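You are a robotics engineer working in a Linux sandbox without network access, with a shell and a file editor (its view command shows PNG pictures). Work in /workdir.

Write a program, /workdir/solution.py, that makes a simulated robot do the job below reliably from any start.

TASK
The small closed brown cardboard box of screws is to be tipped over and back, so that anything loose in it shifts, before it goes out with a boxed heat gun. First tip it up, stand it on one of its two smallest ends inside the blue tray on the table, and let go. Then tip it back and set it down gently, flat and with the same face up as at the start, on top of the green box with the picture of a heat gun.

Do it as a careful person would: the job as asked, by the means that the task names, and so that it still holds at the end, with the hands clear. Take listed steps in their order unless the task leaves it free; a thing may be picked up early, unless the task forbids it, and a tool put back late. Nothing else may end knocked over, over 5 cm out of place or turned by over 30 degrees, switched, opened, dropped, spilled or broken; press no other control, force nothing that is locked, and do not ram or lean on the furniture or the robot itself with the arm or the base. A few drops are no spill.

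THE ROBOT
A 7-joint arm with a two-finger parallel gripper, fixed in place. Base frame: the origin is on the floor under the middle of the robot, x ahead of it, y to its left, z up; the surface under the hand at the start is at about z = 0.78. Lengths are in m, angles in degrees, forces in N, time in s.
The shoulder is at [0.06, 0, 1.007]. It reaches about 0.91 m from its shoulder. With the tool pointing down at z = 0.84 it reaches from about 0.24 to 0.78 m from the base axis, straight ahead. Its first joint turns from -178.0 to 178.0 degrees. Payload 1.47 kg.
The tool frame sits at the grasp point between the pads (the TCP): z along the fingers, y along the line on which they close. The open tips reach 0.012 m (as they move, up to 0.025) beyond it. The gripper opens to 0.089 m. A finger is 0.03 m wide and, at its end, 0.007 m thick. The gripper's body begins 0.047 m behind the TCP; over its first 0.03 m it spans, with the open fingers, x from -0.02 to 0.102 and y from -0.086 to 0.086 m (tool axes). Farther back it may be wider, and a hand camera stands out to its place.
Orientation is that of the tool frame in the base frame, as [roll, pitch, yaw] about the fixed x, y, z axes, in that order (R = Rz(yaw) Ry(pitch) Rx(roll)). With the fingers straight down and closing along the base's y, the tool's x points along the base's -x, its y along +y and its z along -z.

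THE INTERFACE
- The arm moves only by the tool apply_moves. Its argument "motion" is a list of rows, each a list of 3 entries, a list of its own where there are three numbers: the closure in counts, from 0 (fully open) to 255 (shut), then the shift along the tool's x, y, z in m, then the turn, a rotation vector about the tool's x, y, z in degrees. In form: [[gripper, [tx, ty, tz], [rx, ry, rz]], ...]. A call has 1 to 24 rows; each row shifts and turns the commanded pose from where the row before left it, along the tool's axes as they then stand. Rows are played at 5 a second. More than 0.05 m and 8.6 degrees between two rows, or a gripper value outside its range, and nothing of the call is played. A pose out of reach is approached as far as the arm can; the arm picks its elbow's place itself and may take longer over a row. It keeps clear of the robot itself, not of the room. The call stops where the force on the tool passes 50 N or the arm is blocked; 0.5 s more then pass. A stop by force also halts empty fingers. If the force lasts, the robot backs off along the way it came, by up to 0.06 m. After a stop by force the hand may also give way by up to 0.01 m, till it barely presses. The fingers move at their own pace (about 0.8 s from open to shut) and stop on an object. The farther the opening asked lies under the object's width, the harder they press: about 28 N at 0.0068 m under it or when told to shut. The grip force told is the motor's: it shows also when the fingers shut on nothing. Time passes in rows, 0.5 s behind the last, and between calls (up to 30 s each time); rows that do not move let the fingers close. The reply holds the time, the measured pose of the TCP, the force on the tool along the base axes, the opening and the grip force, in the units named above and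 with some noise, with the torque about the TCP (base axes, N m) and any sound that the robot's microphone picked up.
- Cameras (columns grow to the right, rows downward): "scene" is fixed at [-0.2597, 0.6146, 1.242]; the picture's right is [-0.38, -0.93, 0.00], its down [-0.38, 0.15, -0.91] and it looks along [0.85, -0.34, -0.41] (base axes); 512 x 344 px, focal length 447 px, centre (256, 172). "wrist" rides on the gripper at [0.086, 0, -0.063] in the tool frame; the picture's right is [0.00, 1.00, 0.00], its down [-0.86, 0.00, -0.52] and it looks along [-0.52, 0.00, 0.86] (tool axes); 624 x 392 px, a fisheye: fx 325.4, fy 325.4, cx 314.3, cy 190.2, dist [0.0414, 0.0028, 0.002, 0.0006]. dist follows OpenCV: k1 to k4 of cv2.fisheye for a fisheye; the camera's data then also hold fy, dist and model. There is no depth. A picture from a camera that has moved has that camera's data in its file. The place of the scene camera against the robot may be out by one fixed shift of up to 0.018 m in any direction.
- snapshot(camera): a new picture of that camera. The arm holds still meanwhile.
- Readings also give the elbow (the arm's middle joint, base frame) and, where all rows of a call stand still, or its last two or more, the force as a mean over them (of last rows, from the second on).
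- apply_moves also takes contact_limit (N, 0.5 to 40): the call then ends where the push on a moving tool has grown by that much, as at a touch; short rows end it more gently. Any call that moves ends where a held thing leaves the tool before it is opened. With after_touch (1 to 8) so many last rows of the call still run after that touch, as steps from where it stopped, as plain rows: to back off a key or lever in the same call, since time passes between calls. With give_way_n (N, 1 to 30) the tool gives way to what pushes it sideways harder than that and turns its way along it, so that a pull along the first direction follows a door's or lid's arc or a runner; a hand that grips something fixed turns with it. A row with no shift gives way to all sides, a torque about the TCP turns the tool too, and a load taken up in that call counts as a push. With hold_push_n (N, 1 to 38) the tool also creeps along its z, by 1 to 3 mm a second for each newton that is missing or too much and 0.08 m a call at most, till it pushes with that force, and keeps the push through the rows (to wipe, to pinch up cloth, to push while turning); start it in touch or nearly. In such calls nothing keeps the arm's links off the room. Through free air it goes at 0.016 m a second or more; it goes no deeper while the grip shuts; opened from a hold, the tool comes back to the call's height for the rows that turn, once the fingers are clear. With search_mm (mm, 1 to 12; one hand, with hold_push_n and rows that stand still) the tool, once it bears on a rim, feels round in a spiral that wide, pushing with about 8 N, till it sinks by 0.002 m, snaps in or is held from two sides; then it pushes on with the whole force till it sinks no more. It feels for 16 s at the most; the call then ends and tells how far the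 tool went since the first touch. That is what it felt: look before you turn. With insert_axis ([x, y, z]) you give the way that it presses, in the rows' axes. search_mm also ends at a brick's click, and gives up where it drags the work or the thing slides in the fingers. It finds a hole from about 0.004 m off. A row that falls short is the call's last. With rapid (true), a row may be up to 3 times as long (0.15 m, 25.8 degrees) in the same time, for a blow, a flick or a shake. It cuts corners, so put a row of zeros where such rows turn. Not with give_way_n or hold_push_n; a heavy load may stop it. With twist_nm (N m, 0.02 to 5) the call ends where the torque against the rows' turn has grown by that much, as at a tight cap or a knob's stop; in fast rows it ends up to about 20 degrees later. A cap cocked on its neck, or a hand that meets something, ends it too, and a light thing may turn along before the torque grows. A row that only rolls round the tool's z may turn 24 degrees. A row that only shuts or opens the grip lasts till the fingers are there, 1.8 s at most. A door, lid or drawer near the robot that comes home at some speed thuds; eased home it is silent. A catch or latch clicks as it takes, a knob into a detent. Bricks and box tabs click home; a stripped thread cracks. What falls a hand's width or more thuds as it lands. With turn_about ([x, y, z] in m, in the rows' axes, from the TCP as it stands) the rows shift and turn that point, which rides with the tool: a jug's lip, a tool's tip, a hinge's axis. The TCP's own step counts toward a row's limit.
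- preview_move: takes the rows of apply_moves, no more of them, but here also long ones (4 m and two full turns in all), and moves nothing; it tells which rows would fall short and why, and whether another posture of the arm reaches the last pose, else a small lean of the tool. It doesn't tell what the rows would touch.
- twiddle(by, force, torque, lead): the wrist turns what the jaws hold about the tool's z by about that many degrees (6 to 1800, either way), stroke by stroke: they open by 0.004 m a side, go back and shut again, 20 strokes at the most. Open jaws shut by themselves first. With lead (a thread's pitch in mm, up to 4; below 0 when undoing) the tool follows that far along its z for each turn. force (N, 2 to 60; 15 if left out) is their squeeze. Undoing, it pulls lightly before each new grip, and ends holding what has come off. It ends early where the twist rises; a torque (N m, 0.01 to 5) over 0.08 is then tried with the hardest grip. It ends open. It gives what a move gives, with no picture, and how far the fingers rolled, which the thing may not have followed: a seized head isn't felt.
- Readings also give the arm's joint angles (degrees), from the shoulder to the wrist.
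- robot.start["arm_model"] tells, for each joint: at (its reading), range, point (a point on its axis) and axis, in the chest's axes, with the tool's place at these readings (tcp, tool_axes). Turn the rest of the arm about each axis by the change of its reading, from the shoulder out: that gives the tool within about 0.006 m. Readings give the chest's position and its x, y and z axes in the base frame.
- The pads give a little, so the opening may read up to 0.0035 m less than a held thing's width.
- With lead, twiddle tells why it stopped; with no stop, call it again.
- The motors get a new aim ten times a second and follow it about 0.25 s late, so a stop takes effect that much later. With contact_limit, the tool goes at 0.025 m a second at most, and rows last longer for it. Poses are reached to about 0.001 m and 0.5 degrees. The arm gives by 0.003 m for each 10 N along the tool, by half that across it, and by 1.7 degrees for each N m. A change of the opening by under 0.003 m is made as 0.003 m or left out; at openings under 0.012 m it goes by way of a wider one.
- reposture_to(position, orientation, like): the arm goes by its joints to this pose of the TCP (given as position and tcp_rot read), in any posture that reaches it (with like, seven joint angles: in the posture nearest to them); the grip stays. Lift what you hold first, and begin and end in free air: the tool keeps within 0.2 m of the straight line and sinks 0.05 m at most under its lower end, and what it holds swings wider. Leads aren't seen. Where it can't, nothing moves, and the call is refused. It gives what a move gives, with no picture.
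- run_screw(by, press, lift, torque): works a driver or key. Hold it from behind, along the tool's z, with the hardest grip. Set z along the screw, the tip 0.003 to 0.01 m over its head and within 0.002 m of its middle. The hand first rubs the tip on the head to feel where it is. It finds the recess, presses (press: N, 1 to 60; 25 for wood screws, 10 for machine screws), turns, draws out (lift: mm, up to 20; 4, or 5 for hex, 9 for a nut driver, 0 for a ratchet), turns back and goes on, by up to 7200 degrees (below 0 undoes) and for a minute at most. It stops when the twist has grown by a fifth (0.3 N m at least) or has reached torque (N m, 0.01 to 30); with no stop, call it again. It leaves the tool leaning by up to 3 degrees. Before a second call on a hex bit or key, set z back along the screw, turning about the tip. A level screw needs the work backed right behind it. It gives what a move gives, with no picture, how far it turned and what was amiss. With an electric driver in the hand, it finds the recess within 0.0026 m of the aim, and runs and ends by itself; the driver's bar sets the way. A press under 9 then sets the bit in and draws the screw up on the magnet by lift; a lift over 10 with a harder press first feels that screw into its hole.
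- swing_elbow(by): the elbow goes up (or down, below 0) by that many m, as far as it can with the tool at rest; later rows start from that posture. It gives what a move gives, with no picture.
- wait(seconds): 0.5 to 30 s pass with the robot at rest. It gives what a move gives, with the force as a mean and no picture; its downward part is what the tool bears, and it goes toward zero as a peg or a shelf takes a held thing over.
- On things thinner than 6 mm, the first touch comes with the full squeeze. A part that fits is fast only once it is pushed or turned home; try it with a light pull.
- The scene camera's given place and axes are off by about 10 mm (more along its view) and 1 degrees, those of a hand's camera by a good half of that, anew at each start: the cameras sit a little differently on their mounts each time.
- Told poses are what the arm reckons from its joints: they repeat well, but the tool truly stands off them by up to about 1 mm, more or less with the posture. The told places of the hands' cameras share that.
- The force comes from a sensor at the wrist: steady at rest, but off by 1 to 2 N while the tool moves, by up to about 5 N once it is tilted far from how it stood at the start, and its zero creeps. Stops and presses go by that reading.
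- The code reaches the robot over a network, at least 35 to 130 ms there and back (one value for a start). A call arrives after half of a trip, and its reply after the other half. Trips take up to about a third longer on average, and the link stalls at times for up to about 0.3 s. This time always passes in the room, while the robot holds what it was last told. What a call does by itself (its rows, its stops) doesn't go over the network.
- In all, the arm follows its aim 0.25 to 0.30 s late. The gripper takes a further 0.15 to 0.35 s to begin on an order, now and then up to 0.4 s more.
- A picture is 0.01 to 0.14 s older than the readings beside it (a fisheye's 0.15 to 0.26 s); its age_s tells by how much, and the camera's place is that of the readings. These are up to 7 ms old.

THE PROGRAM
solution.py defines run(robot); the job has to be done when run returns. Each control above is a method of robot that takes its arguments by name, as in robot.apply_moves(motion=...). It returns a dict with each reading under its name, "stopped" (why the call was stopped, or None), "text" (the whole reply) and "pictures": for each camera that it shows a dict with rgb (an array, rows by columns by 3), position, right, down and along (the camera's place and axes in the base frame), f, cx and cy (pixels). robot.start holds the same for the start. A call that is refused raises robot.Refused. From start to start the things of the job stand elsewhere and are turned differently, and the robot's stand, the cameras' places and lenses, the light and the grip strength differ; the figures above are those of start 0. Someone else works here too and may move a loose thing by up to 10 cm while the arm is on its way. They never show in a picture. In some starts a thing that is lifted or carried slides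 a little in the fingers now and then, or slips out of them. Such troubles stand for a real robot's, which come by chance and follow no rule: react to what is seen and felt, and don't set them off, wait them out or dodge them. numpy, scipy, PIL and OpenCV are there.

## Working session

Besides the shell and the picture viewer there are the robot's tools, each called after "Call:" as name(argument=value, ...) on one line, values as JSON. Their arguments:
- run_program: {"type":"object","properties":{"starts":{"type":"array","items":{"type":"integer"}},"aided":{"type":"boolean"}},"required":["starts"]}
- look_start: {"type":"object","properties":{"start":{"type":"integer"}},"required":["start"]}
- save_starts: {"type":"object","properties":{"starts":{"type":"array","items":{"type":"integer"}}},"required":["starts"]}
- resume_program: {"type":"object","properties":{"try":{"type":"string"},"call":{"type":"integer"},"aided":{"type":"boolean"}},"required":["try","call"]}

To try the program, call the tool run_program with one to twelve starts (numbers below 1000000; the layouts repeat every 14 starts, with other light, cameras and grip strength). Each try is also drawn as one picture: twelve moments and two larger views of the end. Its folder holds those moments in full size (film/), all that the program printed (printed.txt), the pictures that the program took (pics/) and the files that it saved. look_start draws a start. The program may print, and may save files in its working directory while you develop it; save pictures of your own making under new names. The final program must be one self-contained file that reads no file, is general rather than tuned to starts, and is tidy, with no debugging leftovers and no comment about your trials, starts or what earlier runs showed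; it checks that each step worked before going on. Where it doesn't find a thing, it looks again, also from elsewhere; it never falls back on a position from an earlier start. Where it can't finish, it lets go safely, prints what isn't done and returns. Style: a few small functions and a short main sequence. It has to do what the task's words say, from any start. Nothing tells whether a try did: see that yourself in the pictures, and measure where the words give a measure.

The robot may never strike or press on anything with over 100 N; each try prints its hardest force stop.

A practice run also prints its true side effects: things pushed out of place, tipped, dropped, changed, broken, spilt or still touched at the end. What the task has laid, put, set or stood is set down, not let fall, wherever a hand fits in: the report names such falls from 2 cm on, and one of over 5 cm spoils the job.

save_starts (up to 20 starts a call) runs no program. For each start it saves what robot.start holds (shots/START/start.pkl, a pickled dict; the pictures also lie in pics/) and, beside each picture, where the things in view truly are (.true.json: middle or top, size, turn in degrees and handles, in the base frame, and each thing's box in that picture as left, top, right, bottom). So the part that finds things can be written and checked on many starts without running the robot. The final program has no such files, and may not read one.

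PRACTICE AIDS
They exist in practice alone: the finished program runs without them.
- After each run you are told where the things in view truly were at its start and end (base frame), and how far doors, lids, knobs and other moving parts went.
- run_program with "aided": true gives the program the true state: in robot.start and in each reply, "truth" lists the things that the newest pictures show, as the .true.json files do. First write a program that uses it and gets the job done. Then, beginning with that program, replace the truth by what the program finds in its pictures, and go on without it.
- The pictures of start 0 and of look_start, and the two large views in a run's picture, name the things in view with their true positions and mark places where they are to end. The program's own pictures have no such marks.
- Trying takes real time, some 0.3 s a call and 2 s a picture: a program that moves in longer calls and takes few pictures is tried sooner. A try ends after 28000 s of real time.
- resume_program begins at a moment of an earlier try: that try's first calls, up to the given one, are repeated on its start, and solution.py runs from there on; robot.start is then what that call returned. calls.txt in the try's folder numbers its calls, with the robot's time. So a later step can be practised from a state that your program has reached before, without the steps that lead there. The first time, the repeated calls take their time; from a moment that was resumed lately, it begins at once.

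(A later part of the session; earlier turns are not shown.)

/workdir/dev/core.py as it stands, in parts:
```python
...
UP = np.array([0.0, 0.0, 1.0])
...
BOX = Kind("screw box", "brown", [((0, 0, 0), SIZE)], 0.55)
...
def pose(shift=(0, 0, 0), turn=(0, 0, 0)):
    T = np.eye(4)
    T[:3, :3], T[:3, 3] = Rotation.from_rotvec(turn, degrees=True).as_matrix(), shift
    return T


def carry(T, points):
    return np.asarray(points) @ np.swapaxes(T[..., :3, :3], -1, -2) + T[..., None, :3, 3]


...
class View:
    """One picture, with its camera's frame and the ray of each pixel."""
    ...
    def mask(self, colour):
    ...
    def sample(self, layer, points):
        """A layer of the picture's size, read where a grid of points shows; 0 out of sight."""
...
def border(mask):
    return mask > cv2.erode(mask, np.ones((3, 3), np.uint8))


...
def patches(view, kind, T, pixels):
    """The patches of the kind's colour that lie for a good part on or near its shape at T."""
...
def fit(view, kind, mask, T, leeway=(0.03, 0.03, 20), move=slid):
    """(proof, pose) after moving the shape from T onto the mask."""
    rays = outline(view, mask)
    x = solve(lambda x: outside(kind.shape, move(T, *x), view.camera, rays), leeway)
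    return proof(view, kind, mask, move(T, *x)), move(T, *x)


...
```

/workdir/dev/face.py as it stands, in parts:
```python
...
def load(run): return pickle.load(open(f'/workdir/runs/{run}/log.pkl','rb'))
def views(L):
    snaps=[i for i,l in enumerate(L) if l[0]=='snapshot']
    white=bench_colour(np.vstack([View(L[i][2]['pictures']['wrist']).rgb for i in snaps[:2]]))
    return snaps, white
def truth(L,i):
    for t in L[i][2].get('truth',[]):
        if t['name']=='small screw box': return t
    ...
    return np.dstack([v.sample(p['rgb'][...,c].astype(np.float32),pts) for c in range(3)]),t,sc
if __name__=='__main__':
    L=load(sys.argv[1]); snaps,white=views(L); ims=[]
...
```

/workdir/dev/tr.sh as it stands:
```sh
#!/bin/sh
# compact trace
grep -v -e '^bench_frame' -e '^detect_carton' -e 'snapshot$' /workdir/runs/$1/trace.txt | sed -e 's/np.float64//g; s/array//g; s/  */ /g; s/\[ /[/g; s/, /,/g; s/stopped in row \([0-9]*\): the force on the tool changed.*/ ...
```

View /workdir/dev/v.png

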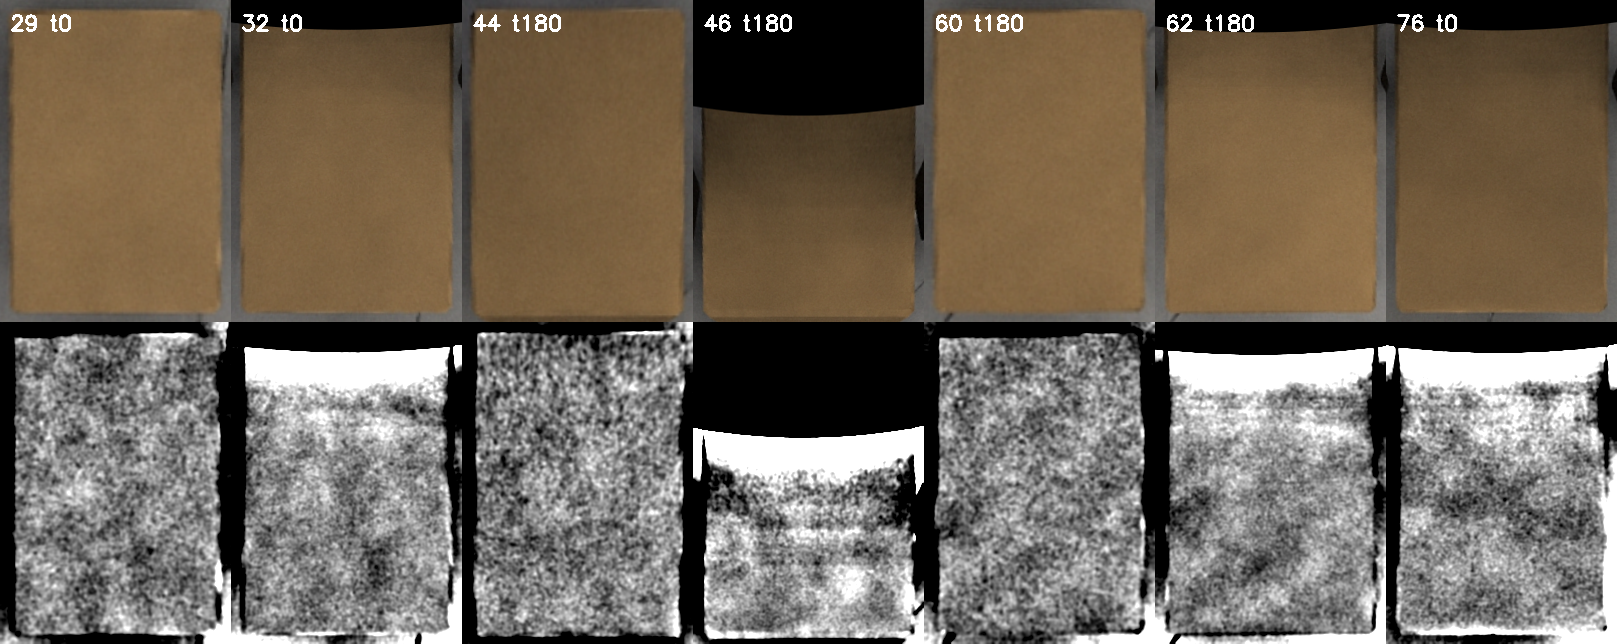

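```bash
cd /workdir && cat > dev/face2.py <<'E'
import sys
sys.path.insert(0,'/workdir/dev')
from face import *
def grain(L,i,white,step=0.001,lo=1.5,hi=7):
    p=L[i][2]['pictures']['wrist']; v=View(p,white=white); t=truth(L,i)
    T=pose(t['centre'],t['yaw']*UP)
    sc,T=fit(v,BOX,patches(v,BOX,T,30),T,(0.03,0.03,20,0.005))
    s=step/3
    x,y=np.meshgrid(np.arange(-.030,.0301,s),np.arange(.045,-.0451,-s))
    pts=carry(T,np.dstack([x,y,np.full_like(x,.0175)]))
    m=v.sample(v.mask('brown'),pts)>0.999
    m=cv2.erode(np.uint8(m),np.ones((9,9)),borderValue=1).astype(np.float32)
    g=np.log(v.sample(v.rgb.sum(2),pts)+1)
    # remove quadratic trend
    A=np.stack([x**a*y**b for a in range(4) for b in range(4) if a+b<4],-1)
    c=np.linalg.lstsq(A[m>0],g[m>0],rcond=None)[0]; g=(g-A@c)*m
    B=lambda a,s: cv2.GaussianBlur(a*m,(0,0),s*3,borderType=cv2.BORDER_CONSTANT)/(cv2.GaussianBlur(m,(0,0),s*3,borderType=cv2.BORDER_CONSTANT)+1e-6)
    e=(B(g,lo)-B(g,hi))*m
    d=norm(T[:3,3]-v.camera[:3,3]); ang=np.degrees(np.arccos((v.camera[2,3]-T[2,3])/d))
    return e,m,t,sc,d,ang
def cc(a,b):
    m=a[1]*b[1]; return (a[0]*b[0]*m).sum()/np.sqrt((a[0]**2*m).sum()*(b[0]**2*m).sum())
if __name__=='__main__':
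    L=load(sys.argv[1]); snaps,white=views(L); ids=list(map(int,sys.argv[2:])); G={i:grain(L,i,white) for i in ids}
    for i in ids: print(i,'tilt',G[i][2]['tilt'],'d %.3f ang %.0f cover %.2f std %.4f'%(G[i][4],G[i][5],G[i][1].mean(),G[i][0].std()))
    for i in ids:
        print('%3d'%i,' | '.join('%5.2f %5.2f'%(max(cc(G[i],G[j]),cc(G[i],[a[::-1,::-1] for a in G[j][:2]])),max(cc(G[i],[a[::-1] for a in G[j][:2]]),cc(G[i],[a[:,::-1] for a in G[j][:2]]))) for j in ids))
    cv2.imwrite('/workdir/dev/v.png',np.hstack([np.clip(128+G[i][0]*8000,0,255) for i in ids]))
E
export OMP_NUM_THREADS=1; python3 dev/face2.py 008_start12 10 12 26 29 32 74 76 42 44 58 60 62
```

```text
10 tilt 0 d 0.384 ang 5 cover 1.00 std 0.0071
12 tilt 0 d 0.157 ang 43 cover 1.00 std 0.0068
26 tilt 0 d 0.158 ang 41 cover 1.00 std 0.0074
29 tilt 0 d 0.191 ang 5 cover 1.00 std 0.0079
32 tilt 0 d 0.123 ang 9 cover 0.97 std 0.0086
74 tilt 0 d 0.185 ang 3 cover 1.00 std 0.0075
76 tilt 0 d 0.115 ang 4 cover 0.97 std 0.0110
42 tilt 180 d 0.386 ang 4 cover 1.00 std 0.0064
44 tilt 180 d 0.178 ang 25 cover 1.00 std 0.0065
58 tilt 180 d 0.179 ang 26 cover 1.00 std 0.0084
60 tilt 180 d 0.191 ang 6 cover 1.00 std 0.0069
62 tilt 180 d 0.122 ang 9 cover 0.96 std 0.0103
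 10  1.00 -0.09 |  0.16 -0.01 |  0.11  0.01 |  0.18  0.07 |  0.09  0.08 |  0.09  0.02 |  0.02  0.15 |  0.04  0.00 |  0.18  0.04 | -0.01  0.04 |  0.23 -0.07 |  0.11 -0.05
 12  0.16 -0.01 |  1.00  0.04 |  0.19  0.10 |  0.12  0.15 |  0.14  0.05 |  0.27  0.07 |  0.30  0.17 |  0.05  0.08 |  0.00 -0.01 |  0.04  0.11 |  0.14  0.03 |  0.21  0.12
 26  0.11  0.01 |  0.19  0.10 |  1.00  0.19 |  0.01 -0.02 |  0.02 -0.07 |  0.01  0.25 |  0.12  0.27 | -0.01  0.04 | -0.06 -0.04 |  0.17  0.02 |  0.05  0.11 |  0.06  0.01
 29  0.18  0.07 |  0.12  0.15 |  0.01 -0.02 |  1.00  0.32 |  0.46  0.16 |  0.17  0.05 | -0.01 -0.00 |  0.09 -0.01 |  0.04  0.10 | -0.01  0.15 |  0.01  0.06 | -0.01  0.16
 32  0.09  0.08 |  0.14  0.05 |  0.02 -0.07 |  0.46  0.16 |  1.00  0.40 |  0.02  0.06 |  0.12  0.16 |  0.08  0.06 | -0.01 -0.05 | -0.04 -0.00 | -0.02  0.06 |  0.30  0.26
 74  0.09  0.02 |  0.27  0.07 |  0.01  0.25 |  0.17  0.05 |  0.02  0.06 |  1.00 -0.15 |  0.47  0.00 |  0.09  0.00 |  0.04 -0.06 |  0.06  0.05 |  0.07 -0.05 | -0.03  0.01
 76  0.02  0.15 |  0.30  0.17 |  0.12  0.27 | -0.01 -0.00 |  0.12  0.16 |  0.47  0.00 |  1.00  0.27 |  0.11  0.00 | -0.09 -0.14 |  0.05  0.05 |  0.03 -0.03 |  0.26  0.27
 42  0.04  0.00 |  0.05  0.08 | -0.01  0.04 |  0.09 -0.01 |  0.08  0.06 |  0.09  0.00 |  0.11  0.00 |  1.00  0.16 |  0.16 -0.00 |  0.09  0.00 | -0.04 -0.02 |  0.04  0.06
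 44  0.18  0.04 |  0.00 -0.01 | -0.06 -0.04 |  0.04  0.10 | -0.01 -0.05 |  0.04 -0.06 | -0.09 -0.14 |  0.16 -0.00 |  1.00  0.21 |  0.12  0.14 |  0.15  0.05 |  0.11 -0.07
 58 -0.01  0.04 |  0.04  0.11 |  0.17  0.02 | -0.01  0.15 | -0.04 -0.00 |  0.06  0.05 |  0.05  0.05 |  0.09  0.00 |  0.12  0.14 |  1.00  0.14 |  0.12 -0.00 |  0.11 -0.10
 60  0.23 -0.07 |  0.14  0.03 |  0.05  0.11 |  0.01  0.06 | -0.02  0.06 |  0.07 -0.05 |  0.03 -0.03 | -0.04 -0.02 |  0.15  0.05 |  0.12 -0.00 |  1.00  0.01 |  0.33 -0.10
 62  0.11 -0.05 |  0.21  0.12 |  0.06  0.01 | -0.01  0.16 |  0.30  0.26 | -0.03  0.01 |  0.26  0.27 |  0.04  0.06 |  0.11 -0.07 |  0.11 -0.10 |  0.33 -0.10 |  1.00  0.18[ WARN:0@1.772] global loadsave.cpp:1063 imwrite_ Unsupported depth image for selected encoder is fallbacked to CV_8U.
```

View /workdir/dev/v.png

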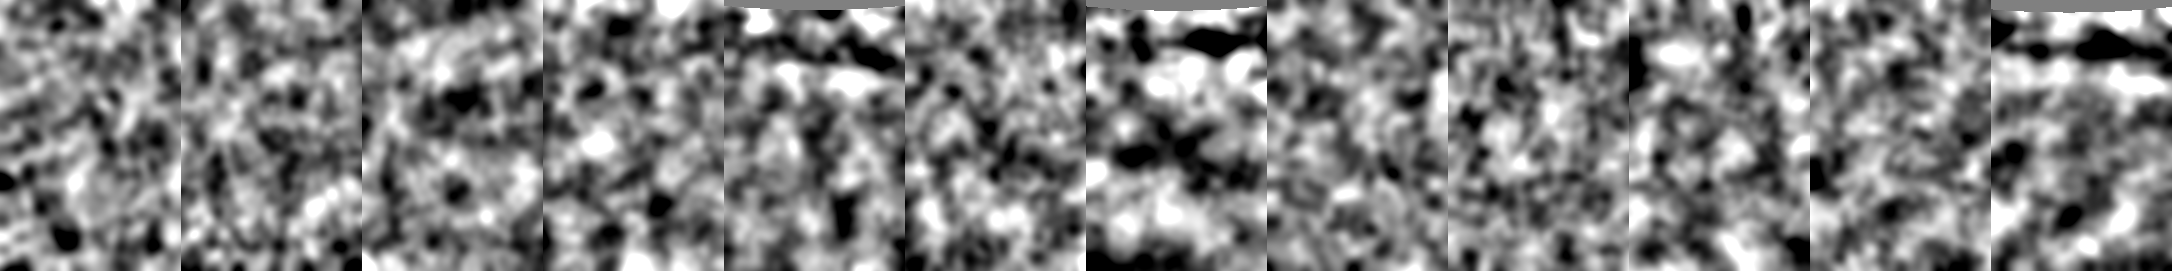

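```bash
cd /workdir && cat > dev/zoom.py <<'E'
import sys
sys.path.insert(0,'/workdir/dev')
from face import *
ims=[]
for a in sys.argv[1:]:
    run,i=a.split(':'); i=int(i); L=load(run); snaps,white=views(L); p=L[i][2]['pictures']['wrist']; v=View(p,white=white)
    n,lab,st,c=cv2.connectedComponentsWithStats(v.mask('brown'))
    k=min([k for k in range(1,n) if st[k,4]>1500],key=lambda k:norm(c[k]-(312,200)))
    cx,cy=c[k].astype(int); h=int(max(st[k,2],st[k,3])*0.6)
    im=cv2.getRectSubPix(p['rgb'],(2*h,2*h),(int(cx),int(cy))).astype(np.float32)
    m=np.median(p['rgb'][lab==k]); g=im.mean(2); m=np.median(p['rgb'][lab==k].mean(1))
    g=np.clip(128+(g/m-1)*350,0,255); g=cv2.resize(g,(520,520),interpolation=cv2.INTER_CUBIC); g=np.uint8(np.clip(g,0,255))
    t=truth(L,i); cv2.putText(g,f"{a} t{t['tilt'] if t else ''}",(5,20),0,0.6,255,2); ims.append(g)
while len(ims)%3: ims.append(ims[0]*0)
cv2.imwrite('/workdir/dev/v.png',np.vstack([np.hstack(ims[i:i+3]) for i in range(0,len(ims),3)]))
E
export OMP_NUM_THREADS=1; python3 dev/zoom.py 008_start12:14 008_start12:26 008_start12:29 008_start12:46 008_start12:58 008_start12:60
```

```text
(no output)
```

View /workdir/dev/v.png

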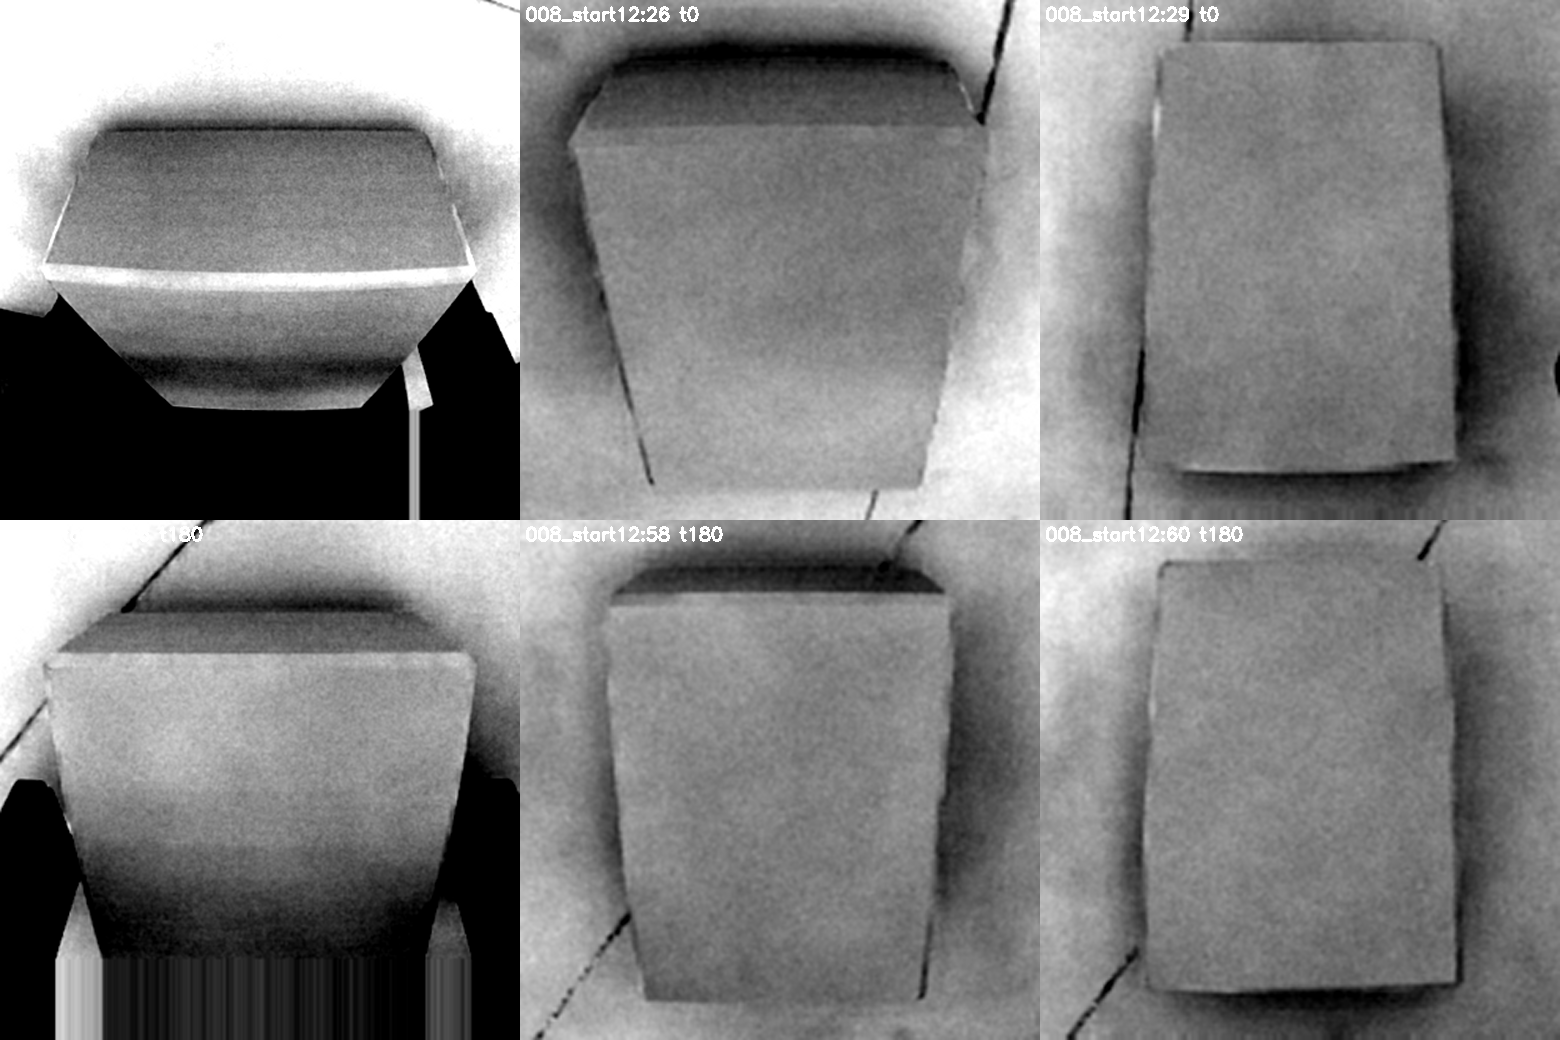

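```bash
cd /workdir && dev/tr.sh 008_start7 170| grep -v -e '^aim () ' -e 'blue tray' -e '^search' | sed -n '10,112p'
```

```text
 truth [0.088,0.591,0.797] -135.0 0 in tool [-0.246 -0.522 0.18 ]
 #9 apply 19 19.6 [0.0751,0.5199,1.0813] [-179.9,-31.1,87.9] [75,-14,13,125,5,38,-4] F [0.1,0.0,0.2] 0.0888 0.1 
 truth [0.088,0.591,0.797] -135.0 0 in tool [-0.086 0.011 0.28 ]
find_box () -> None T([0.0878 0.5933 0.7975] rv[0. 0. 45.3]) 0.7s
plan_transfer (tray_spots) -> (Grasp(front=([0.,1.,0.]),spot=([0. ,0. ,0.0073]),tilt=(-7.5),width=(0.07),up=([0.,0.,1.])),bench_spots,tray_spots) 1.9s
 #11 apply 11 24.8 [0.0876,0.5929,0.8752] [-179.8,7.4,135.4] [83,33,9,86,-11,67,-41] F [-0.2,0.0,-0.1] 0.0888 0.1 
 truth [0.088,0.591,0.797] -135.0 0 in tool [0.008 -0.001 0.078]
track (screw box) -> True T([0.09 0.5924 0.7975] rv[0. 0. 45.]) proof 0.89 0.1s
 #13 apply 3 26.3 [0.0898,0.5929,0.8745] [179.8,7.7,135.3] [83,33,8,86,-11,67,-40] F [-0.1,0.2,0.1] 0.0888 0.0 
 #14 apply 5 6 30.2 [0.09,0.5926,0.8051] [-179.8,7.4,134.9] [82,38,8,90,-12,58,-39] F [0.0,0.0,0.0] 0.0888 0.1 
 truth [0.088,0.591,0.797] -135.0 0 in tool [0.001 -0.003 0.008]
track (screw box) -> True T([0.0908 0.5921 0.7975] rv[0. 0. 45.3]) proof 0.90 0.1s
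 #16 apply 6 32.9 [0.0897,0.5927,0.8057] [-179.8,7.3,134.8] [82,38,8,90,-12,58,-39] F [0.4,-0.8,2.3] 0.0689 17.1 
 truth [0.089,0.593,0.798] -135.0 0 in tool [0.002 -0. 0.008]
 truth [0.089,0.593,0.798] -135.0 0 in tool [0.002 -0. 0.008]
 #18 apply 6 35.1 [0.0899,0.5922,0.8355] [179.9,7.2,134.8] [82,36,9,89,-12,61,-39] F [-0.1,0.0,-0.6] 0.0689 17.0 
 truth [0.089,0.592,0.827] -135.0 0 in tool [0.002 -0.001 0.008]
 #19 apply 11 39.1 [0.0403,0.5611,0.8351] [179.9,7.3,76.0] [90,31,2,96,1,60,15] F [-0.1,0.1,-0.5] 0.0689 16.4 
 truth [0.04,0.561,0.824] 166.0 1 in tool [0.001 -0. 0.011]
 truth [0.04,0.561,0.823] 166.0 1 in tool [0.001 -0. 0.012]
check_hold () -> None T([-0.0006 0.0004 0.0124] rv[-176.3 0.2 89.5]) 0.1s
goal_stays (bench_spots) -> True 0.0s
 #21 apply 3 40.7 [0.04,0.562,0.8398] [179.9,3.7,75.8] [91,28,1,100,0,56,16] F [-0.3,0.1,-0.6] 0.0689 16.3 
 truth [0.04,0.563,0.828] 166.0 2 in tool [0.002 -0. 0.012]
 #22 apply 4 5 42.5 [0.0395,0.561,0.8216] [179.9,3.7,75.8] [90,30,2,101,0,53,16] F [0.0,0.1,-0.5] 0.0689 17.5 
 truth [0.039,0.562,0.81] 166.0 2 in tool [0.002 -0.001 0.012]
 #23 apply 23 2.5 45.7 [0.0395,0.5614,0.8113] [179.9,3.8,75.8] [90,31,2,101,0,52,16] F [-0.1,0.2,0.6] 0.0689 16.8 TOUCH 13
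 truth [0.039,0.562,0.8] 166.0 2 in tool [0.001 -0.001 0.011]
lower () -> True 0.0s
 #24 apply 6 48.1 [0.0395,0.5614,0.8113] [179.9,3.8,75.8] [90,31,2,101,0,52,16] F [-0.4,0.1,-0.1] 0.0888 0.1 
 truth [0.039,0.562,0.797] 166.0 0 in tool [0.001 -0.001 0.014]
 #25 apply 7 50.2 [0.0399,0.5612,0.8815] [-179.6,3.9,75.9] [89,25,3,98,0,61,16] F [-0.2,0.1,-0.4] 0.0888 0.0 
 #26 wait 0 52.3 [0.04,0.5612,0.8813] [-179.6,3.9,75.8] [89,25,3,98,0,61,16] F [-0.1,0.3,-0.1] 0.0888 0.0 
 truth [0.039,0.562,0.797] 166.0 0 in tool [0.006 -0.001 0.084]
track (screw box) -> True T([0.0403 0.5621 0.7975] rv[0. 0. -14.3]) proof 0.90 0.0s
plan_transfer (tray_spots) -> (Grasp(front=([0.,1.,0.]),spot=([0. ,-0.028 ,0.0104]),tilt=(52.5),width=(0.07),up=([-0.,-1.,-0.])),tray_spots,None) 1.1s
 #28 apply 11 56.7 [0.033,0.535,0.8778] [179.9,-52.6,76.0] [118,9,-25,132,-132,16,147] F [-0.1,-0.2,0.4] 0.0888 0.1 
 truth [0.039,0.562,0.797] 166.0 0 in tool [-0.047 -0.001 0.071]
track (screw box) -> True T([0.0404 0.5627 0.7975] rv[0. 0. -14.]) proof 0.95 0.0s
 #30 apply 5 6 60.8 [0.0338,0.5357,0.8071] [179.8,-52.6,76.0] [114,20,-19,130,-145,22,165] F [-0.4,-0.2,0.2] 0.0888 0.2 
 truth [0.039,0.562,0.797] 166.0 0 in tool [0.008 -0.001 0.027]
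track (screw box) -> True T([0.0406 0.5625 0.7975] rv[0. 0. -13.8]) proof 0.82 0.1s
 #32 apply 6 63.3 [0.0337,0.5357,0.8075] [179.9,-52.6,76.0] [114,19,-19,130,-145,22,165] F [-0.2,-0.4,0.4] 0.0689 16.8 
 truth [0.041,0.563,0.798] 166.0 0 in tool [0.01 0. 0.028]
 truth [0.041,0.563,0.798] 166.0 0 in tool [0.01 0. 0.028]
 #34 apply 6 65.4 [0.034,0.5359,0.838] [179.9,-52.6,76.0] [115,15,-21,131,-141,19,158] F [0.1,-0.2,-0.1] 0.0689 17.0 
 truth [0.041,0.563,0.828] 166.0 0 in tool [0.009 0. 0.028]
 #35 apply 24 72.0 [0.2102,0.4181,1.0016] [-179.9,37.2,37.8] [98,31,-50,81,30,115,10] F [0.2,0.4,-0.6] 0.0689 16.4 
 truth [0.201,0.412,0.974] 128.0 90 in tool [0.008 -0.001 0.029]
 truth [0.201,0.412,0.974] 128.0 90 in tool [0.008 -0.001 0.029]
check_hold () -> None T([0.0073 0.0002 0.0267] rv[123.3 -0.2 89.9]) 0.0s
goal_stays (tray_spots) -> True 0.1s
 #37 apply 3 73.6 [0.2083,0.4172,1.0008] [180.0,33.6,38.2] [101,28,-51,85,28,110,11] F [-0.1,0.3,-0.5] 0.0689 16.3 
 truth [0.201,0.412,0.972] 128.0 86 in tool [0.008 -0. 0.029]
 #38 apply 15 5 79.7 [0.2086,0.4181,0.872] [179.7,33.4,37.7] [102,35,-49,98,33,94,5] F [-0.2,0.3,-0.6] 0.0689 16.6 
 truth [0.202,0.413,0.84] 128.0 86 in tool [0.011 -0. 0.031]
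 #39 apply 23 2.5 81.8 [0.2091,0.4182,0.8672] [-179.9,33.4,37.7] [102,35,-48,98,33,94,5] F [-0.6,0.3,0.4] 0.0689 16.9 TOUCH 7
 truth [0.202,0.413,0.835] 128.0 86 in tool [0.01 -0. 0.032]
lower () -> True 0.0s
 #40 apply 6 84.2 [0.2091,0.4182,0.8672] [-179.9,33.4,37.7] [102,35,-48,98,33,94,5] F [-0.3,0.4,-0.3] 0.0888 0.0 
 truth [0.204,0.415,0.834] 128.0 90 in tool [0.013 -0.001 0.031]
 #41 apply 7 86.3 [0.2087,0.4178,0.94] [-179.9,33.4,37.7] [102,29,-49,93,29,102,9] F [-0.3,0.2,-0.1] 0.0888 0.1 
 #42 wait 0 88.4 [0.2087,0.4178,0.9399] [-179.9,33.4,37.7] [102,29,-49,93,29,102,9] F [-0.1,0.3,-0.2] 0.0888 0.1 
 truth [0.204,0.415,0.834] 128.0 90 in tool [0.054 -0. 0.091]
track (screw box) -> True T([0.2013 0.4121 0.834 ] rv[-90. -0. -52.9]) proof 0.51 0.1s
plan_transfer (carton_spots) -> (Grasp(front=([0.,0.,1.]),spot=([0. ,-0.028 ,0.0104]),tilt=(-37.5),width=(0.07),up=([0.,0.,1.])),carton_spots,None) 0.1s
 #44 apply 3 90.0 [0.2098,0.4187,0.9402] [-180.0,37.6,37.1] [98,33,-47,88,31,107,9] F [-0.3,0.3,-0.2] 0.0888 0.0 
 truth [0.204,0.415,0.834] 128.0 90 in tool [0.059 -0.001 0.088]
track (screw box) -> False T([0.2013 0.4121 0.834 ] rv[-90. -0. -52.9]) proof 0.52 0.1s
aim TROUBLE the screw box is not where it was
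 #46 apply 6 92.2 [0.2099,0.4186,0.9402] [-180.0,37.6,37.0] [98,33,-47,88,31,107,9] F [0.0,0.4,-0.1] 0.0888 0.1 
 #47 apply 7 94.3 [0.2101,0.4184,1.0102] [-180.0,37.5,37.0] [96,30,-48,80,30,117,12] F [-0.2,0.3,0.0] 0.0888 0.1 
 #48 apply 14 97.7 [0.1746,0.3363,1.0791] [179.8,-31.1,71.1] [112,-57,-28,148,-39,59,31] F [0.0,0.0,0.0] 0.0888 0.1 
 truth [0.204,0.415,0.834] 128.0 90 in tool [-0.055 0.001 0.253]
find_box () -> None T([0.2045 0.4164 0.834 ] rv[-90. 0. -53.1]) 0.9s
plan_transfer (carton_spots) -> (Grasp(front=([0.,0.,1.]),spot=([0. ,-0.028 ,0.0095]),tilt=(-30.0),width=(0.07),up=([0.,0.,1.])),carton_spots,None) 0.1s
 #50 apply 13 102.2 [0.2125,0.4223,0.9402] [-180.0,30.1,36.9] [107,30,-55,95,30,99,9] F [-0.1,0.1,-0.1] 0.0888 0.1 
 truth [0.204,0.415,0.834] 128.0 90 in tool [0.044 0.001 0.097]
track (screw box) -> False T([0.2045 0.4164 0.834 ] rv[-90. 0. -53.1]) proof 0.36 0.1s
aim TROUBLE the screw box is not where it was
 #52 apply 6 104.3 [0.2125,0.4222,0.9403] [-180.0,30.1,36.9] [107,30,-55,95,30,99,9] F [-0.3,0.4,-0.2] 0.0888 0.0 
 #53 apply 7 106.4 [0.2123,0.4223,1.0106] [-180.0,30.1,36.9] [105,26,-54,86,28,108,13] F [-0.2,0.2,-0.3] 0.0888 0.0 
 #54 apply 13 109.7 [0.178,0.3408,1.08] [179.7,-31.0,71.0] [116,-58,-30,146,-42,61,33] F [-0.1,0.1,0.1] 0.0888 0.0 
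 truth [0.204,0.415,0.834] 128.0 90 in tool [-0.059 -0.001 0.251]
find_box () -> None T([0.2047 0.4168 0.834 ] rv[-90. 0. -54.3]) 0.5s
plan_transfer (carton_spots) -> (Grasp(front=([0.,0.,1.]),spot=([0. ,-0.028 ,0.0095]),tilt=(-30.0),width=(0.07),up=([0.,0.,1.])),carton_spots,None) 0.3s
 #56 apply 13 113.9 [0.2121,0.4225,0.9399] [-179.5,30.0,36.1] [110,31,-59,95,33,100,8] F [-0.2,0.4,0.1] 0.0888 0.1 
 truth [0.204,0.415,0.834] 128.0 90 in tool [0.043 0.002 0.097]
track (screw box) -> True T([0.2011 0.4118 0.834 ] rv[-90. 0. -52.7]) proof 0.42 0.1s
 #58 apply 3 115.4 [0.2087,0.418,0.9399] [-180.0,30.0,37.4] [111,31,-59,96,32,100,7] F [-0.1,0.5,-0.2] 0.0888 0.1 
 #59 apply 5 6 119.6 [0.2089,0.417,0.8621] [-180.0,30.0,37.0] [109,36,-56,102,36,90,3] F [-0.3,0.3,-0.1] 0.0888 0.0 
 truth [0.204,0.415,0.834] 128.0 90 in tool [0.01 -0.001 0.027]
track (screw box) -> False T([0.2011 0.4118 0.834 ] rv[-90. 0. -52.7]) proof 0.22 0.1s
aim TROUBLE the screw box is not where it was
 #61 apply 6 121.7 [0.2089,0.4171,0.8622] [-180.0,30.0,37.0] [109,36,-56,102,36,90,3] F [-0.3,0.5,-0.2] 0.0888 0.0 
 #62 apply 8 123.9 [0.2085,0.4175,0.9398] [-180.0,30.0,37.0] [111,30,-59,96,32,99,8] F [-0.2,0.3,-0.3] 0.0888 0.0 
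 #63 apply 15 127.6 [0.1752,0.3358,1.0801] [179.6,-30.9,71.4] [120,-61,-32,146,-45,65,36] F [-0.1,0.3,0.1] 0.0888 0.1 
 truth [0.204,0.415,0.834] 128.0 90 in tool [-0.054 0. 0.254]
find_box () -> None T([0.2041 0.4165 0.834 ] rv[-90. 0. -53.]) 0.5s
plan_transfer (carton_spots) -> (Grasp(front=([-1.,-0.,-0.]),spot=([0. ,-0.028,0. ]),tilt=(15.0),width=(0.035),up=([-0.,-1.,-0.])),bench_spots,carton_spots) 1.4s
 #65 apply 11 132.5 [0.2042,0.4176,0.9403] [-179.9,-15.2,127.0] [155,-57,-75,130,-49,65,-23] F [-0.2,0.0,-0.1] 0.0888 0.1 
 truth [0.204,0.415,0.834] 128.0 90 in tool [-0.03 -0.002 0.102]
track (screw box) -> True T([0.2079 0.415 0.834 ] rv[-90. 0. -52.]) proof 0.62 0.1s
```

```bash
cd /workdir && dev/tr.sh 008_start4 170| grep -v -e '^aim () ' -e 'blue tray' -e '^search' | sed -n '10,100p' | grep -v '^ #.*apply'; echo; dev/tr.sh 008_start26 170| grep -v -e '^aim () ' -e 'blue tray' -e '^search' | grep -v -e '^ #.*apply' -e '^ truth' | sed -n '1,40p'
```

```text
 truth [0.133,0.561,0.797] -37.0 0 in tool [-0.281 -0.492 0.158]
 truth [0.133,0.561,0.797] -37.0 0 in tool [-0.081 0.002 0.284]
find_box () -> None T([0.134 0.564 0.7975] rv[0. 0. -36.2]) 0.8s
plan_transfer (tray_spots) -> (Grasp(front=([0.,1.,0.]),spot=([0. ,-0.028 ,0.0104]),tilt=(52.5),width=(0.07),up=([-0.,-1.,-0.])),tray_spots,None) 1.5s
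 truth [0.133,0.561,0.797] -37.0 0 in tool [-0.05 0.001 0.069]
track (screw box) -> True T([0.1325 0.5613 0.7975] rv[0. 0. -35.9]) proof 0.93 0.1s
 truth [0.133,0.561,0.797] -37.0 0 in tool [0.008 0.001 0.029]
track (screw box) -> True T([0.1324 0.5617 0.7975] rv[0. 0. -36.]) proof 0.77 0.0s
 truth [0.134,0.561,0.798] -37.0 0 in tool [0.009 0.002 0.029]
 truth [0.134,0.561,0.798] -37.0 0 in tool [0.009 0.002 0.029]
 truth [0.135,0.561,0.827] -37.0 1 in tool [0.009 0.002 0.03 ]
 truth [0.257,0.418,0.97] -75.0 90 in tool [0.01 -0. 0.034]
 truth [0.257,0.418,0.97] -75.0 90 in tool [0.01 -0. 0.034]
check_hold () -> None T([0.0088 -0. 0.029 ] rv[127.4 0.3 89.7]) 0.0s
goal_stays (tray_spots) -> True 0.1s
 truth [0.257,0.418,0.842] -75.0 91 in tool [0.01 0. 0.034]
 truth [0.257,0.418,0.834] -75.0 90 in tool [0.01 -0. 0.034]
lower () -> True 0.0s
 #26 wait 0 59.5 [0.2684,0.4216,0.94] [180.0,37.0,15.0] [38,26,18,91,16,94,38] F [-0.4,0.4,-0.2] 0.089 0.0 
 truth [0.257,0.418,0.834] -75.0 90 in tool [0.054 0.001 0.092]
track (screw box) -> False T([0.2587 0.4182 0.834 ] rv[-90. 0. -74.6]) proof 0.41 0.1s
 truth [0.257,0.418,0.834] -75.0 90 in tool [-0.06 0. 0.251]
find_box () -> None T([0.2592 0.4199 0.834 ] rv[-90. -0. -75.8]) 0.8s
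plan_transfer (carton_spots) -> (Grasp(front=([0.,0.,1.]),spot=([0. ,-0.028 ,0.0104]),tilt=(-37.5),width=(0.07),up=([0.,0.,1.])),carton_spots,None) 0.1s
 truth [0.257,0.418,0.834] -75.0 90 in tool [0.054 0. 0.092]
track (screw box) -> False T([0.2592 0.4199 0.834 ] rv[-90. -0. -75.8]) proof 0.55 0.1s
aim TROUBLE the screw box is not where it was
 truth [0.257,0.418,0.834] -75.0 90 in tool [-0.059 -0.001 0.251]
find_box () -> None T([0.2591 0.4197 0.834 ] rv[-90. 0. -75.9]) 0.8s
plan_transfer (carton_spots) -> (Grasp(front=([0.,0.,1.]),spot=([0. ,-0.028 ,0.0104]),tilt=(-37.5),width=(0.07),up=([0.,0.,1.])),carton_spots,None) 0.2s
 truth [0.257,0.418,0.834] -75.0 90 in tool [0.054 0.002 0.092]
track (screw box) -> True T([0.2532 0.4167 0.834 ] rv[-90. 0. -74.4]) proof 0.57 0.1s
 truth [0.257,0.418,0.834] -75.0 90 in tool [0.012 -0.001 0.025]
track (screw box) -> False T([0.2532 0.4167 0.834 ] rv[-90. 0. -74.4]) proof 0.36 0.1s
aim TROUBLE the screw box is not where it was
 truth [0.257,0.418,0.834] -75.0 90 in tool [-0.055 0.003 0.253]
find_box () -> None T([0.2588 0.42 0.834 ] rv[-90. 0. -75.3]) 0.7s
plan_transfer (carton_spots) -> (Grasp(front=([0.,0.,1.]),spot=([0. ,-0.028 ,0.0104]),tilt=(-37.5),width=(0.07),up=([0.,0.,1.])),carton_spots,None) 0.1s
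 truth [0.257,0.418,0.834] -75.0 90 in tool [0.054 0.002 0.092]
track (screw box) -> False T([0.2588 0.42 0.834 ] rv[-90. 0. -75.3]) proof 0.57 0.1s
aim TROUBLE the screw box is not where it was
 truth [0.257,0.418,0.834] -75.0 90 in tool [-0.06 -0.001 0.251]
find_box () -> None T([0.2594 0.4191 0.834 ] rv[-90. 0. -75.7]) 0.7s
plan_transfer (carton_spots) -> (Grasp(front=([0.,0.,1.]),spot=([0. ,-0.028 ,0.0095]),tilt=(-30.0),width=(0.07),up=([0.,0.,1.])),carton_spots,None) 0.1s
 truth [0.257,0.418,0.834] -75.0 90 in tool [0.043 0.001 0.098]
track (screw box) -> True T([0.2534 0.4166 0.834 ] rv[-90. 0. -74.7]) proof 0.41 0.1s
 truth [0.257,0.418,0.834] -75.0 90 in tool [0.008 -0.001 0.027]
track (screw box) -> True T([0.2602 0.4169 0.834 ] rv[-90. 0. -53.5]) proof 0.37 0.1s
aim TROUBLE the screw box has been moved
 truth [0.257,0.418,0.834] -75.0 90 in tool [-0.058 -0.004 0.252]
find_box () -> None T([0.2595 0.4188 0.834 ] rv[-90. 0. -75.7]) 0.5s
plan_transfer (carton_spots) -> (Grasp(front=([0.,0.,1.]),spot=([0. ,-0.028 ,0.0095]),tilt=(-30.0),width=(0.07),up=([0.,0.,1.])),carton_spots,None) 0.1s
 truth [0.257,0.418,0.834] -75.0 90 in tool [0.042 0.001 0.099]
track (screw box) -> True T([0.2536 0.4167 0.834 ] rv[-90. 0. -74.5]) proof 0.43 0.1s

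 #2 repos 0 6.9 [0.2919,0.3009,1.1201] [-179.9,-10.3,107.4] [49,-23,-2,116,8,82,-61] F [0.5,0.0,-0.1] 0.0887 0.0 
calibrate () -> (T([0.0033 0.0014 0.0076] rv[0. 0.1 0. ]),T([0.3896 0.4423 0.84 ] rv[0. 0. 137.1])) 0.1s
find_box () -> None T([0.2368 0.616 0.7975] rv[0. 0. 57.8]) 0.5s
plan_transfer (tray_spots) -> (Grasp(front=([0.,1.,0.]),spot=([0. ,0. ,0.0088]),tilt=(-15.0),width=(0.07),up=([0.,0.,1.])),bench_spots,tray_spots) 7.4s
track (screw box) -> True T([0.2384 0.6144 0.7975] rv[0. 0. 57.5]) proof 0.92 0.1s
track (screw box) -> True T([0.2394 0.615 0.7975] rv[0. 0. 57.8]) proof 0.88 0.1s
find_box () -> None T([0.1706 0.5974 0.7975] rv[0. 0. 91.]) 0.7s
plan_transfer (tray_spots) -> (Grasp(front=([-0.,-1.,-0.]),spot=([0. ,0.028 ,0.0104]),tilt=(52.5),width=(0.07),up=([0.,1.,0.])),tray_spots,None) 1.2s
track (screw box) -> True T([0.1712 0.5948 0.7975] rv[0. 0. 91.1]) proof 0.96 0.1s
track (screw box) -> True T([0.1716 0.5952 0.7975] rv[0. 0. 91.1]) proof 0.95 0.0s
check_hold () -> None T([0.0085 -0.0003 0.0286] rv[-127.5 -0.2 -89.9]) 0.0s
goal_stays (tray_spots) -> True 0.1s
lower () -> True 0.0s
 #43 wait 0 105.8 [0.3962,0.4629,0.94] [-180.0,37.5,173.1] [4,40,78,108,-79,81,-66] F [0.5,0.6,-0.1] 0.0887 0.0 
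track (screw box) -> True T([0.4099 0.4602 0.834 ] rv[90. -0. -95.3]) proof 0.50 0.1s
plan_transfer (carton_spots) -> (Grasp(front=([0.,0.,1.]),spot=([0. ,0.028 ,0.0104]),tilt=(-37.5),width=(0.07),up=([0.,0.,1.])),carton_spots,None) 0.1s
track (screw box) -> True T([0.4099 0.4606 0.834 ] rv[90. -0. -95.2]) proof 0.60 0.1s
track (screw box) -> False T([0.4099 0.4606 0.834 ] rv[90. -0. -95.2]) proof 0.04 0.1s
aim TROUBLE the screw box is not where it was
find_box () -> None T([0.4055 0.4606 0.834 ] rv[90. 0. -95.6]) 0.8s
plan_transfer (carton_spots) -> (Grasp(front=([0.,0.,1.]),spot=([0. ,0.028 ,0.0104]),tilt=(-37.5),width=(0.07),up=([0.,0.,1.])),carton_spots,None) 0.1s
track (screw box) -> True T([0.4102 0.4604 0.834 ] rv[90. -0. -95.2]) proof 0.57 0.1s
track (screw box) -> False T([0.4102 0.4604 0.834 ] rv[90. -0. -95.2]) proof 0.06 0.1s
aim TROUBLE the screw box is not where it was
find_box () -> None T([0.4055 0.4603 0.834 ] rv[90. 0. -95.9]) 0.8s
plan_transfer (carton_spots) -> (Grasp(front=([0.,0.,1.]),spot=([0. ,0.028 ,0.0104]),tilt=(-37.5),width=(0.07),up=([0.,0.,1.])),carton_spots,None) 0.1s
track (screw box) -> True T([0.4103 0.4607 0.834 ] rv[90. 0. -95.7]) proof 0.53 0.1s
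track (screw box) -> False T([0.4103 0.4607 0.834 ] rv[90. 0. -95.7]) proof 0.05 0.1s
aim TROUBLE the screw box is not where it was
find_box () -> None T([0.4055 0.4607 0.834 ] rv[90. 0. -95.8]) 0.8s
plan_transfer (carton_spots) -> (Grasp(front=([0.,0.,1.]),spot=([0. ,0.028 ,0.0104]),tilt=(-37.5),width=(0.07),up=([0.,0.,1.])),carton_spots,None) 0.2s
track (screw box) -> True T([0.41 0.4606 0.834 ] rv[90. 0. -95.]) proof 0.51 0.1s
track (screw box) -> False T([0.41 0.4606 0.834 ] rv[90. 0. -95.]) proof 0.04 0.1s
aim TROUBLE the screw box is not where it was
find_box () -> None T([0.4049 0.4603 0.834 ] rv[90. 0. -97.2]) 1.4s
plan_transfer (carton_spots) -> (Grasp(front=([0.,0.,1.]),spot=([0. ,0.028 ,0.0104]),tilt=(-37.5),width=(0.07),up=([0.,0.,1.])),carton_spots,None) 0.2s
track (screw box) -> True T([0.4097 0.4607 0.834 ] rv[90. 0. -95.2]) proof 0.53 0.1s
track (screw box) -> False T([0.4097 0.4607 0.834 ] rv[90. 0. -95.2]) proof 0.02 0.1s
aim TROUBLE the screw box is not where it was
find_box () -> None T([0.4054 0.4605 0.834 ] rv[90. 0. -95.8]) 1.0s
```

```bash
cd /workdir && cat > dev/sheet2.py <<'E'
import sys
sys.path.insert(0,'/workdir/dev')
from face import *
ims=[]; colour='brown'
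for a in sys.argv[1:]:
    if ':' not in a: colour=a; continue
    run,ids=a.split(':'); L=load(run); snaps,white=views(L)
    for i in map(int,ids.split(',')):
        i=min(s for s in snaps if s>=i)
        p=L[i][2]['pictures']['wrist']; v=View(p,white=white); im=p['rgb'].copy()
        if colour!='none': im[border(v.mask(colour))]=(255,0,255)
        cv2.putText(im,f'{run}:{i}',(5,20),0,0.7,(255,255,0),2); ims.append(im)
cols=2 if len(ims)<=6 else 3
while len(ims)%cols: ims.append(ims[0]*0)
S=np.vstack([np.hstack(ims[i:i+cols]) for i in range(0,len(ims),cols)])
if cols>2: S=cv2.resize(S,None,fx=.75,fy=.75,interpolation=cv2.INTER_AREA)
cv2.imwrite('/workdir/dev/v.png',S[...,::-1])
E
export OMP_NUM_THREADS=1; python3 dev/sheet2.py 008_start7:45,60 008_start4:27 008_start26:44,48 008_start12:89
```

```text
(no output)
```

View /workdir/dev/v.png

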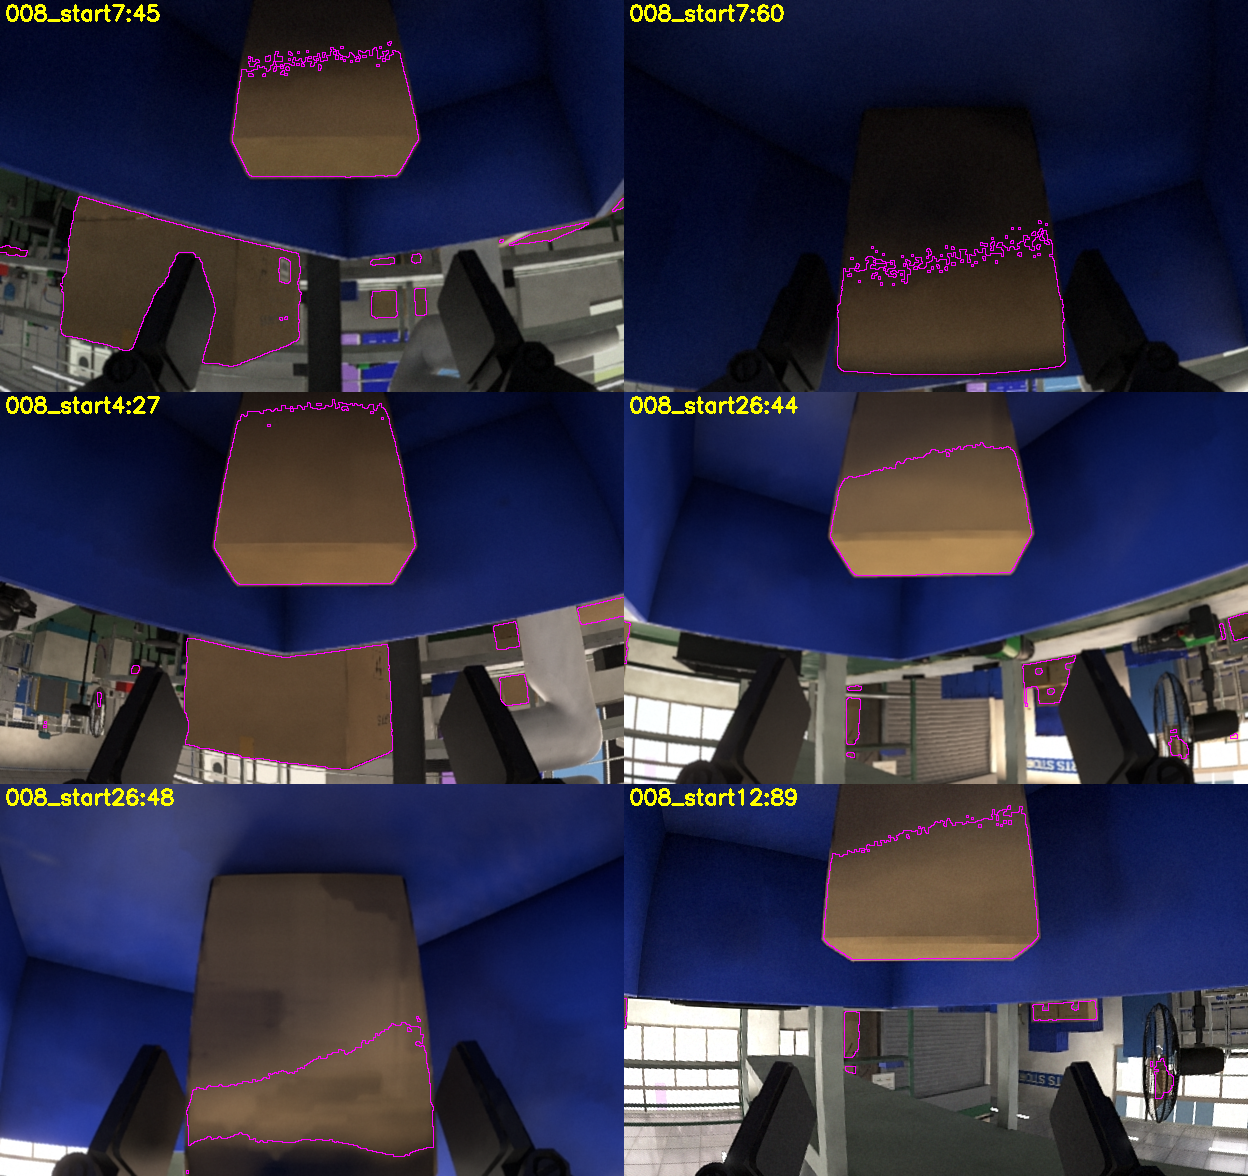

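```bash
cd /workdir && head -5 runs/008_start12/calls.txt | cut -c1-150; sed -n '28,36p' runs/008_start12/calls.txt | cut -c1-120; tail -8 runs/008_start7/calls.txt | cut -c1-120; cat > solution.py <<'E'
def run(robot):
    print(sorted(robot.start.keys()))
    for c in (62, 70, 80, 100, 255):
        r = robot.apply_moves(motion=[[c,[0,0,0],[0,0,0]]]*6)
        print(c, r['finger_gap'], r['finger_force'])
    r = robot.wait(seconds=5); print(r['finger_gap'], r['finger_force'])
    r = robot.apply_moves(motion=[[0,[0,0,0],[0,0,0]]]*6)
    r = robot.apply_moves(motion=[[0,[0,0,-0.03],[0,0,0]]]*3)
E
```

```text
1 1.4 s apply_moves
2 3.7 s reposture_to
3 5.9 s apply_moves
4 6.0 s snapshot
5 10.4 s apply_moves
28 66.5 s apply_moves
29 66.5 s snapshot
30 67.8 s apply_moves
31 71.6 s apply_moves
32 71.6 s snapshot
33 74.7 s apply_moves
34 74.7 s snapshot
35 76.6 s apply_moves
36 81.7 s apply_moves
109 209.2 s snapshot
110 211.5 s apply_moves
111 212.8 s apply_moves
112 212.9 s snapshot
113 215.7 s apply_moves
114 216.9 s apply_moves
115 217.1 s snapshot
116 219.5 s apply_moves
```

Call:
resume_program(try="008_start12", call=13, aided=true)

```text
start 12: the program ran to its end; ended at 53 s after 8 calls; force stops 0; side effects: none; picture: runs/009_start12/film.png
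truly, at the start (base frame, m): small screw box middle [0.239, 0.615, 0.797], turned 57.0 degrees; parts tray top [0.392, 0.443, 0.784], turned -44.0 degrees; sample heat gun box middle [0.578, 0.177, 0.82], turned 44.0 degrees; parts tray middle [0.392, 0.443, 0.84], turned -44.0 degrees
truly, at the end (base frame, m): small screw box middle [0.239, 0.616, 0.797], turned 57.0 degrees; sample heat gun box middle [0.578, 0.177, 0.82], turned 44.0 degrees; parts tray middle [0.392, 0.443, 0.84], turned -44.0 degrees
['arm_model', 'chest axes', 'chest position', 'contact_force', 'elbow', 'finger_force', 'finger_gap', 'ft_torque', 'joint angles', "joints allow a turn about the tool's z of", 'mean force', 'pictures', 'position', 'stopped', 'tcp_rot', 'text', 'time_s', 'truth']
62 0.0695 4.6
70 0.0689 10.9
80 0.0685 18.8
100 0.0685 18.9
255 0.0685 19.3
0.0685 19.8
```

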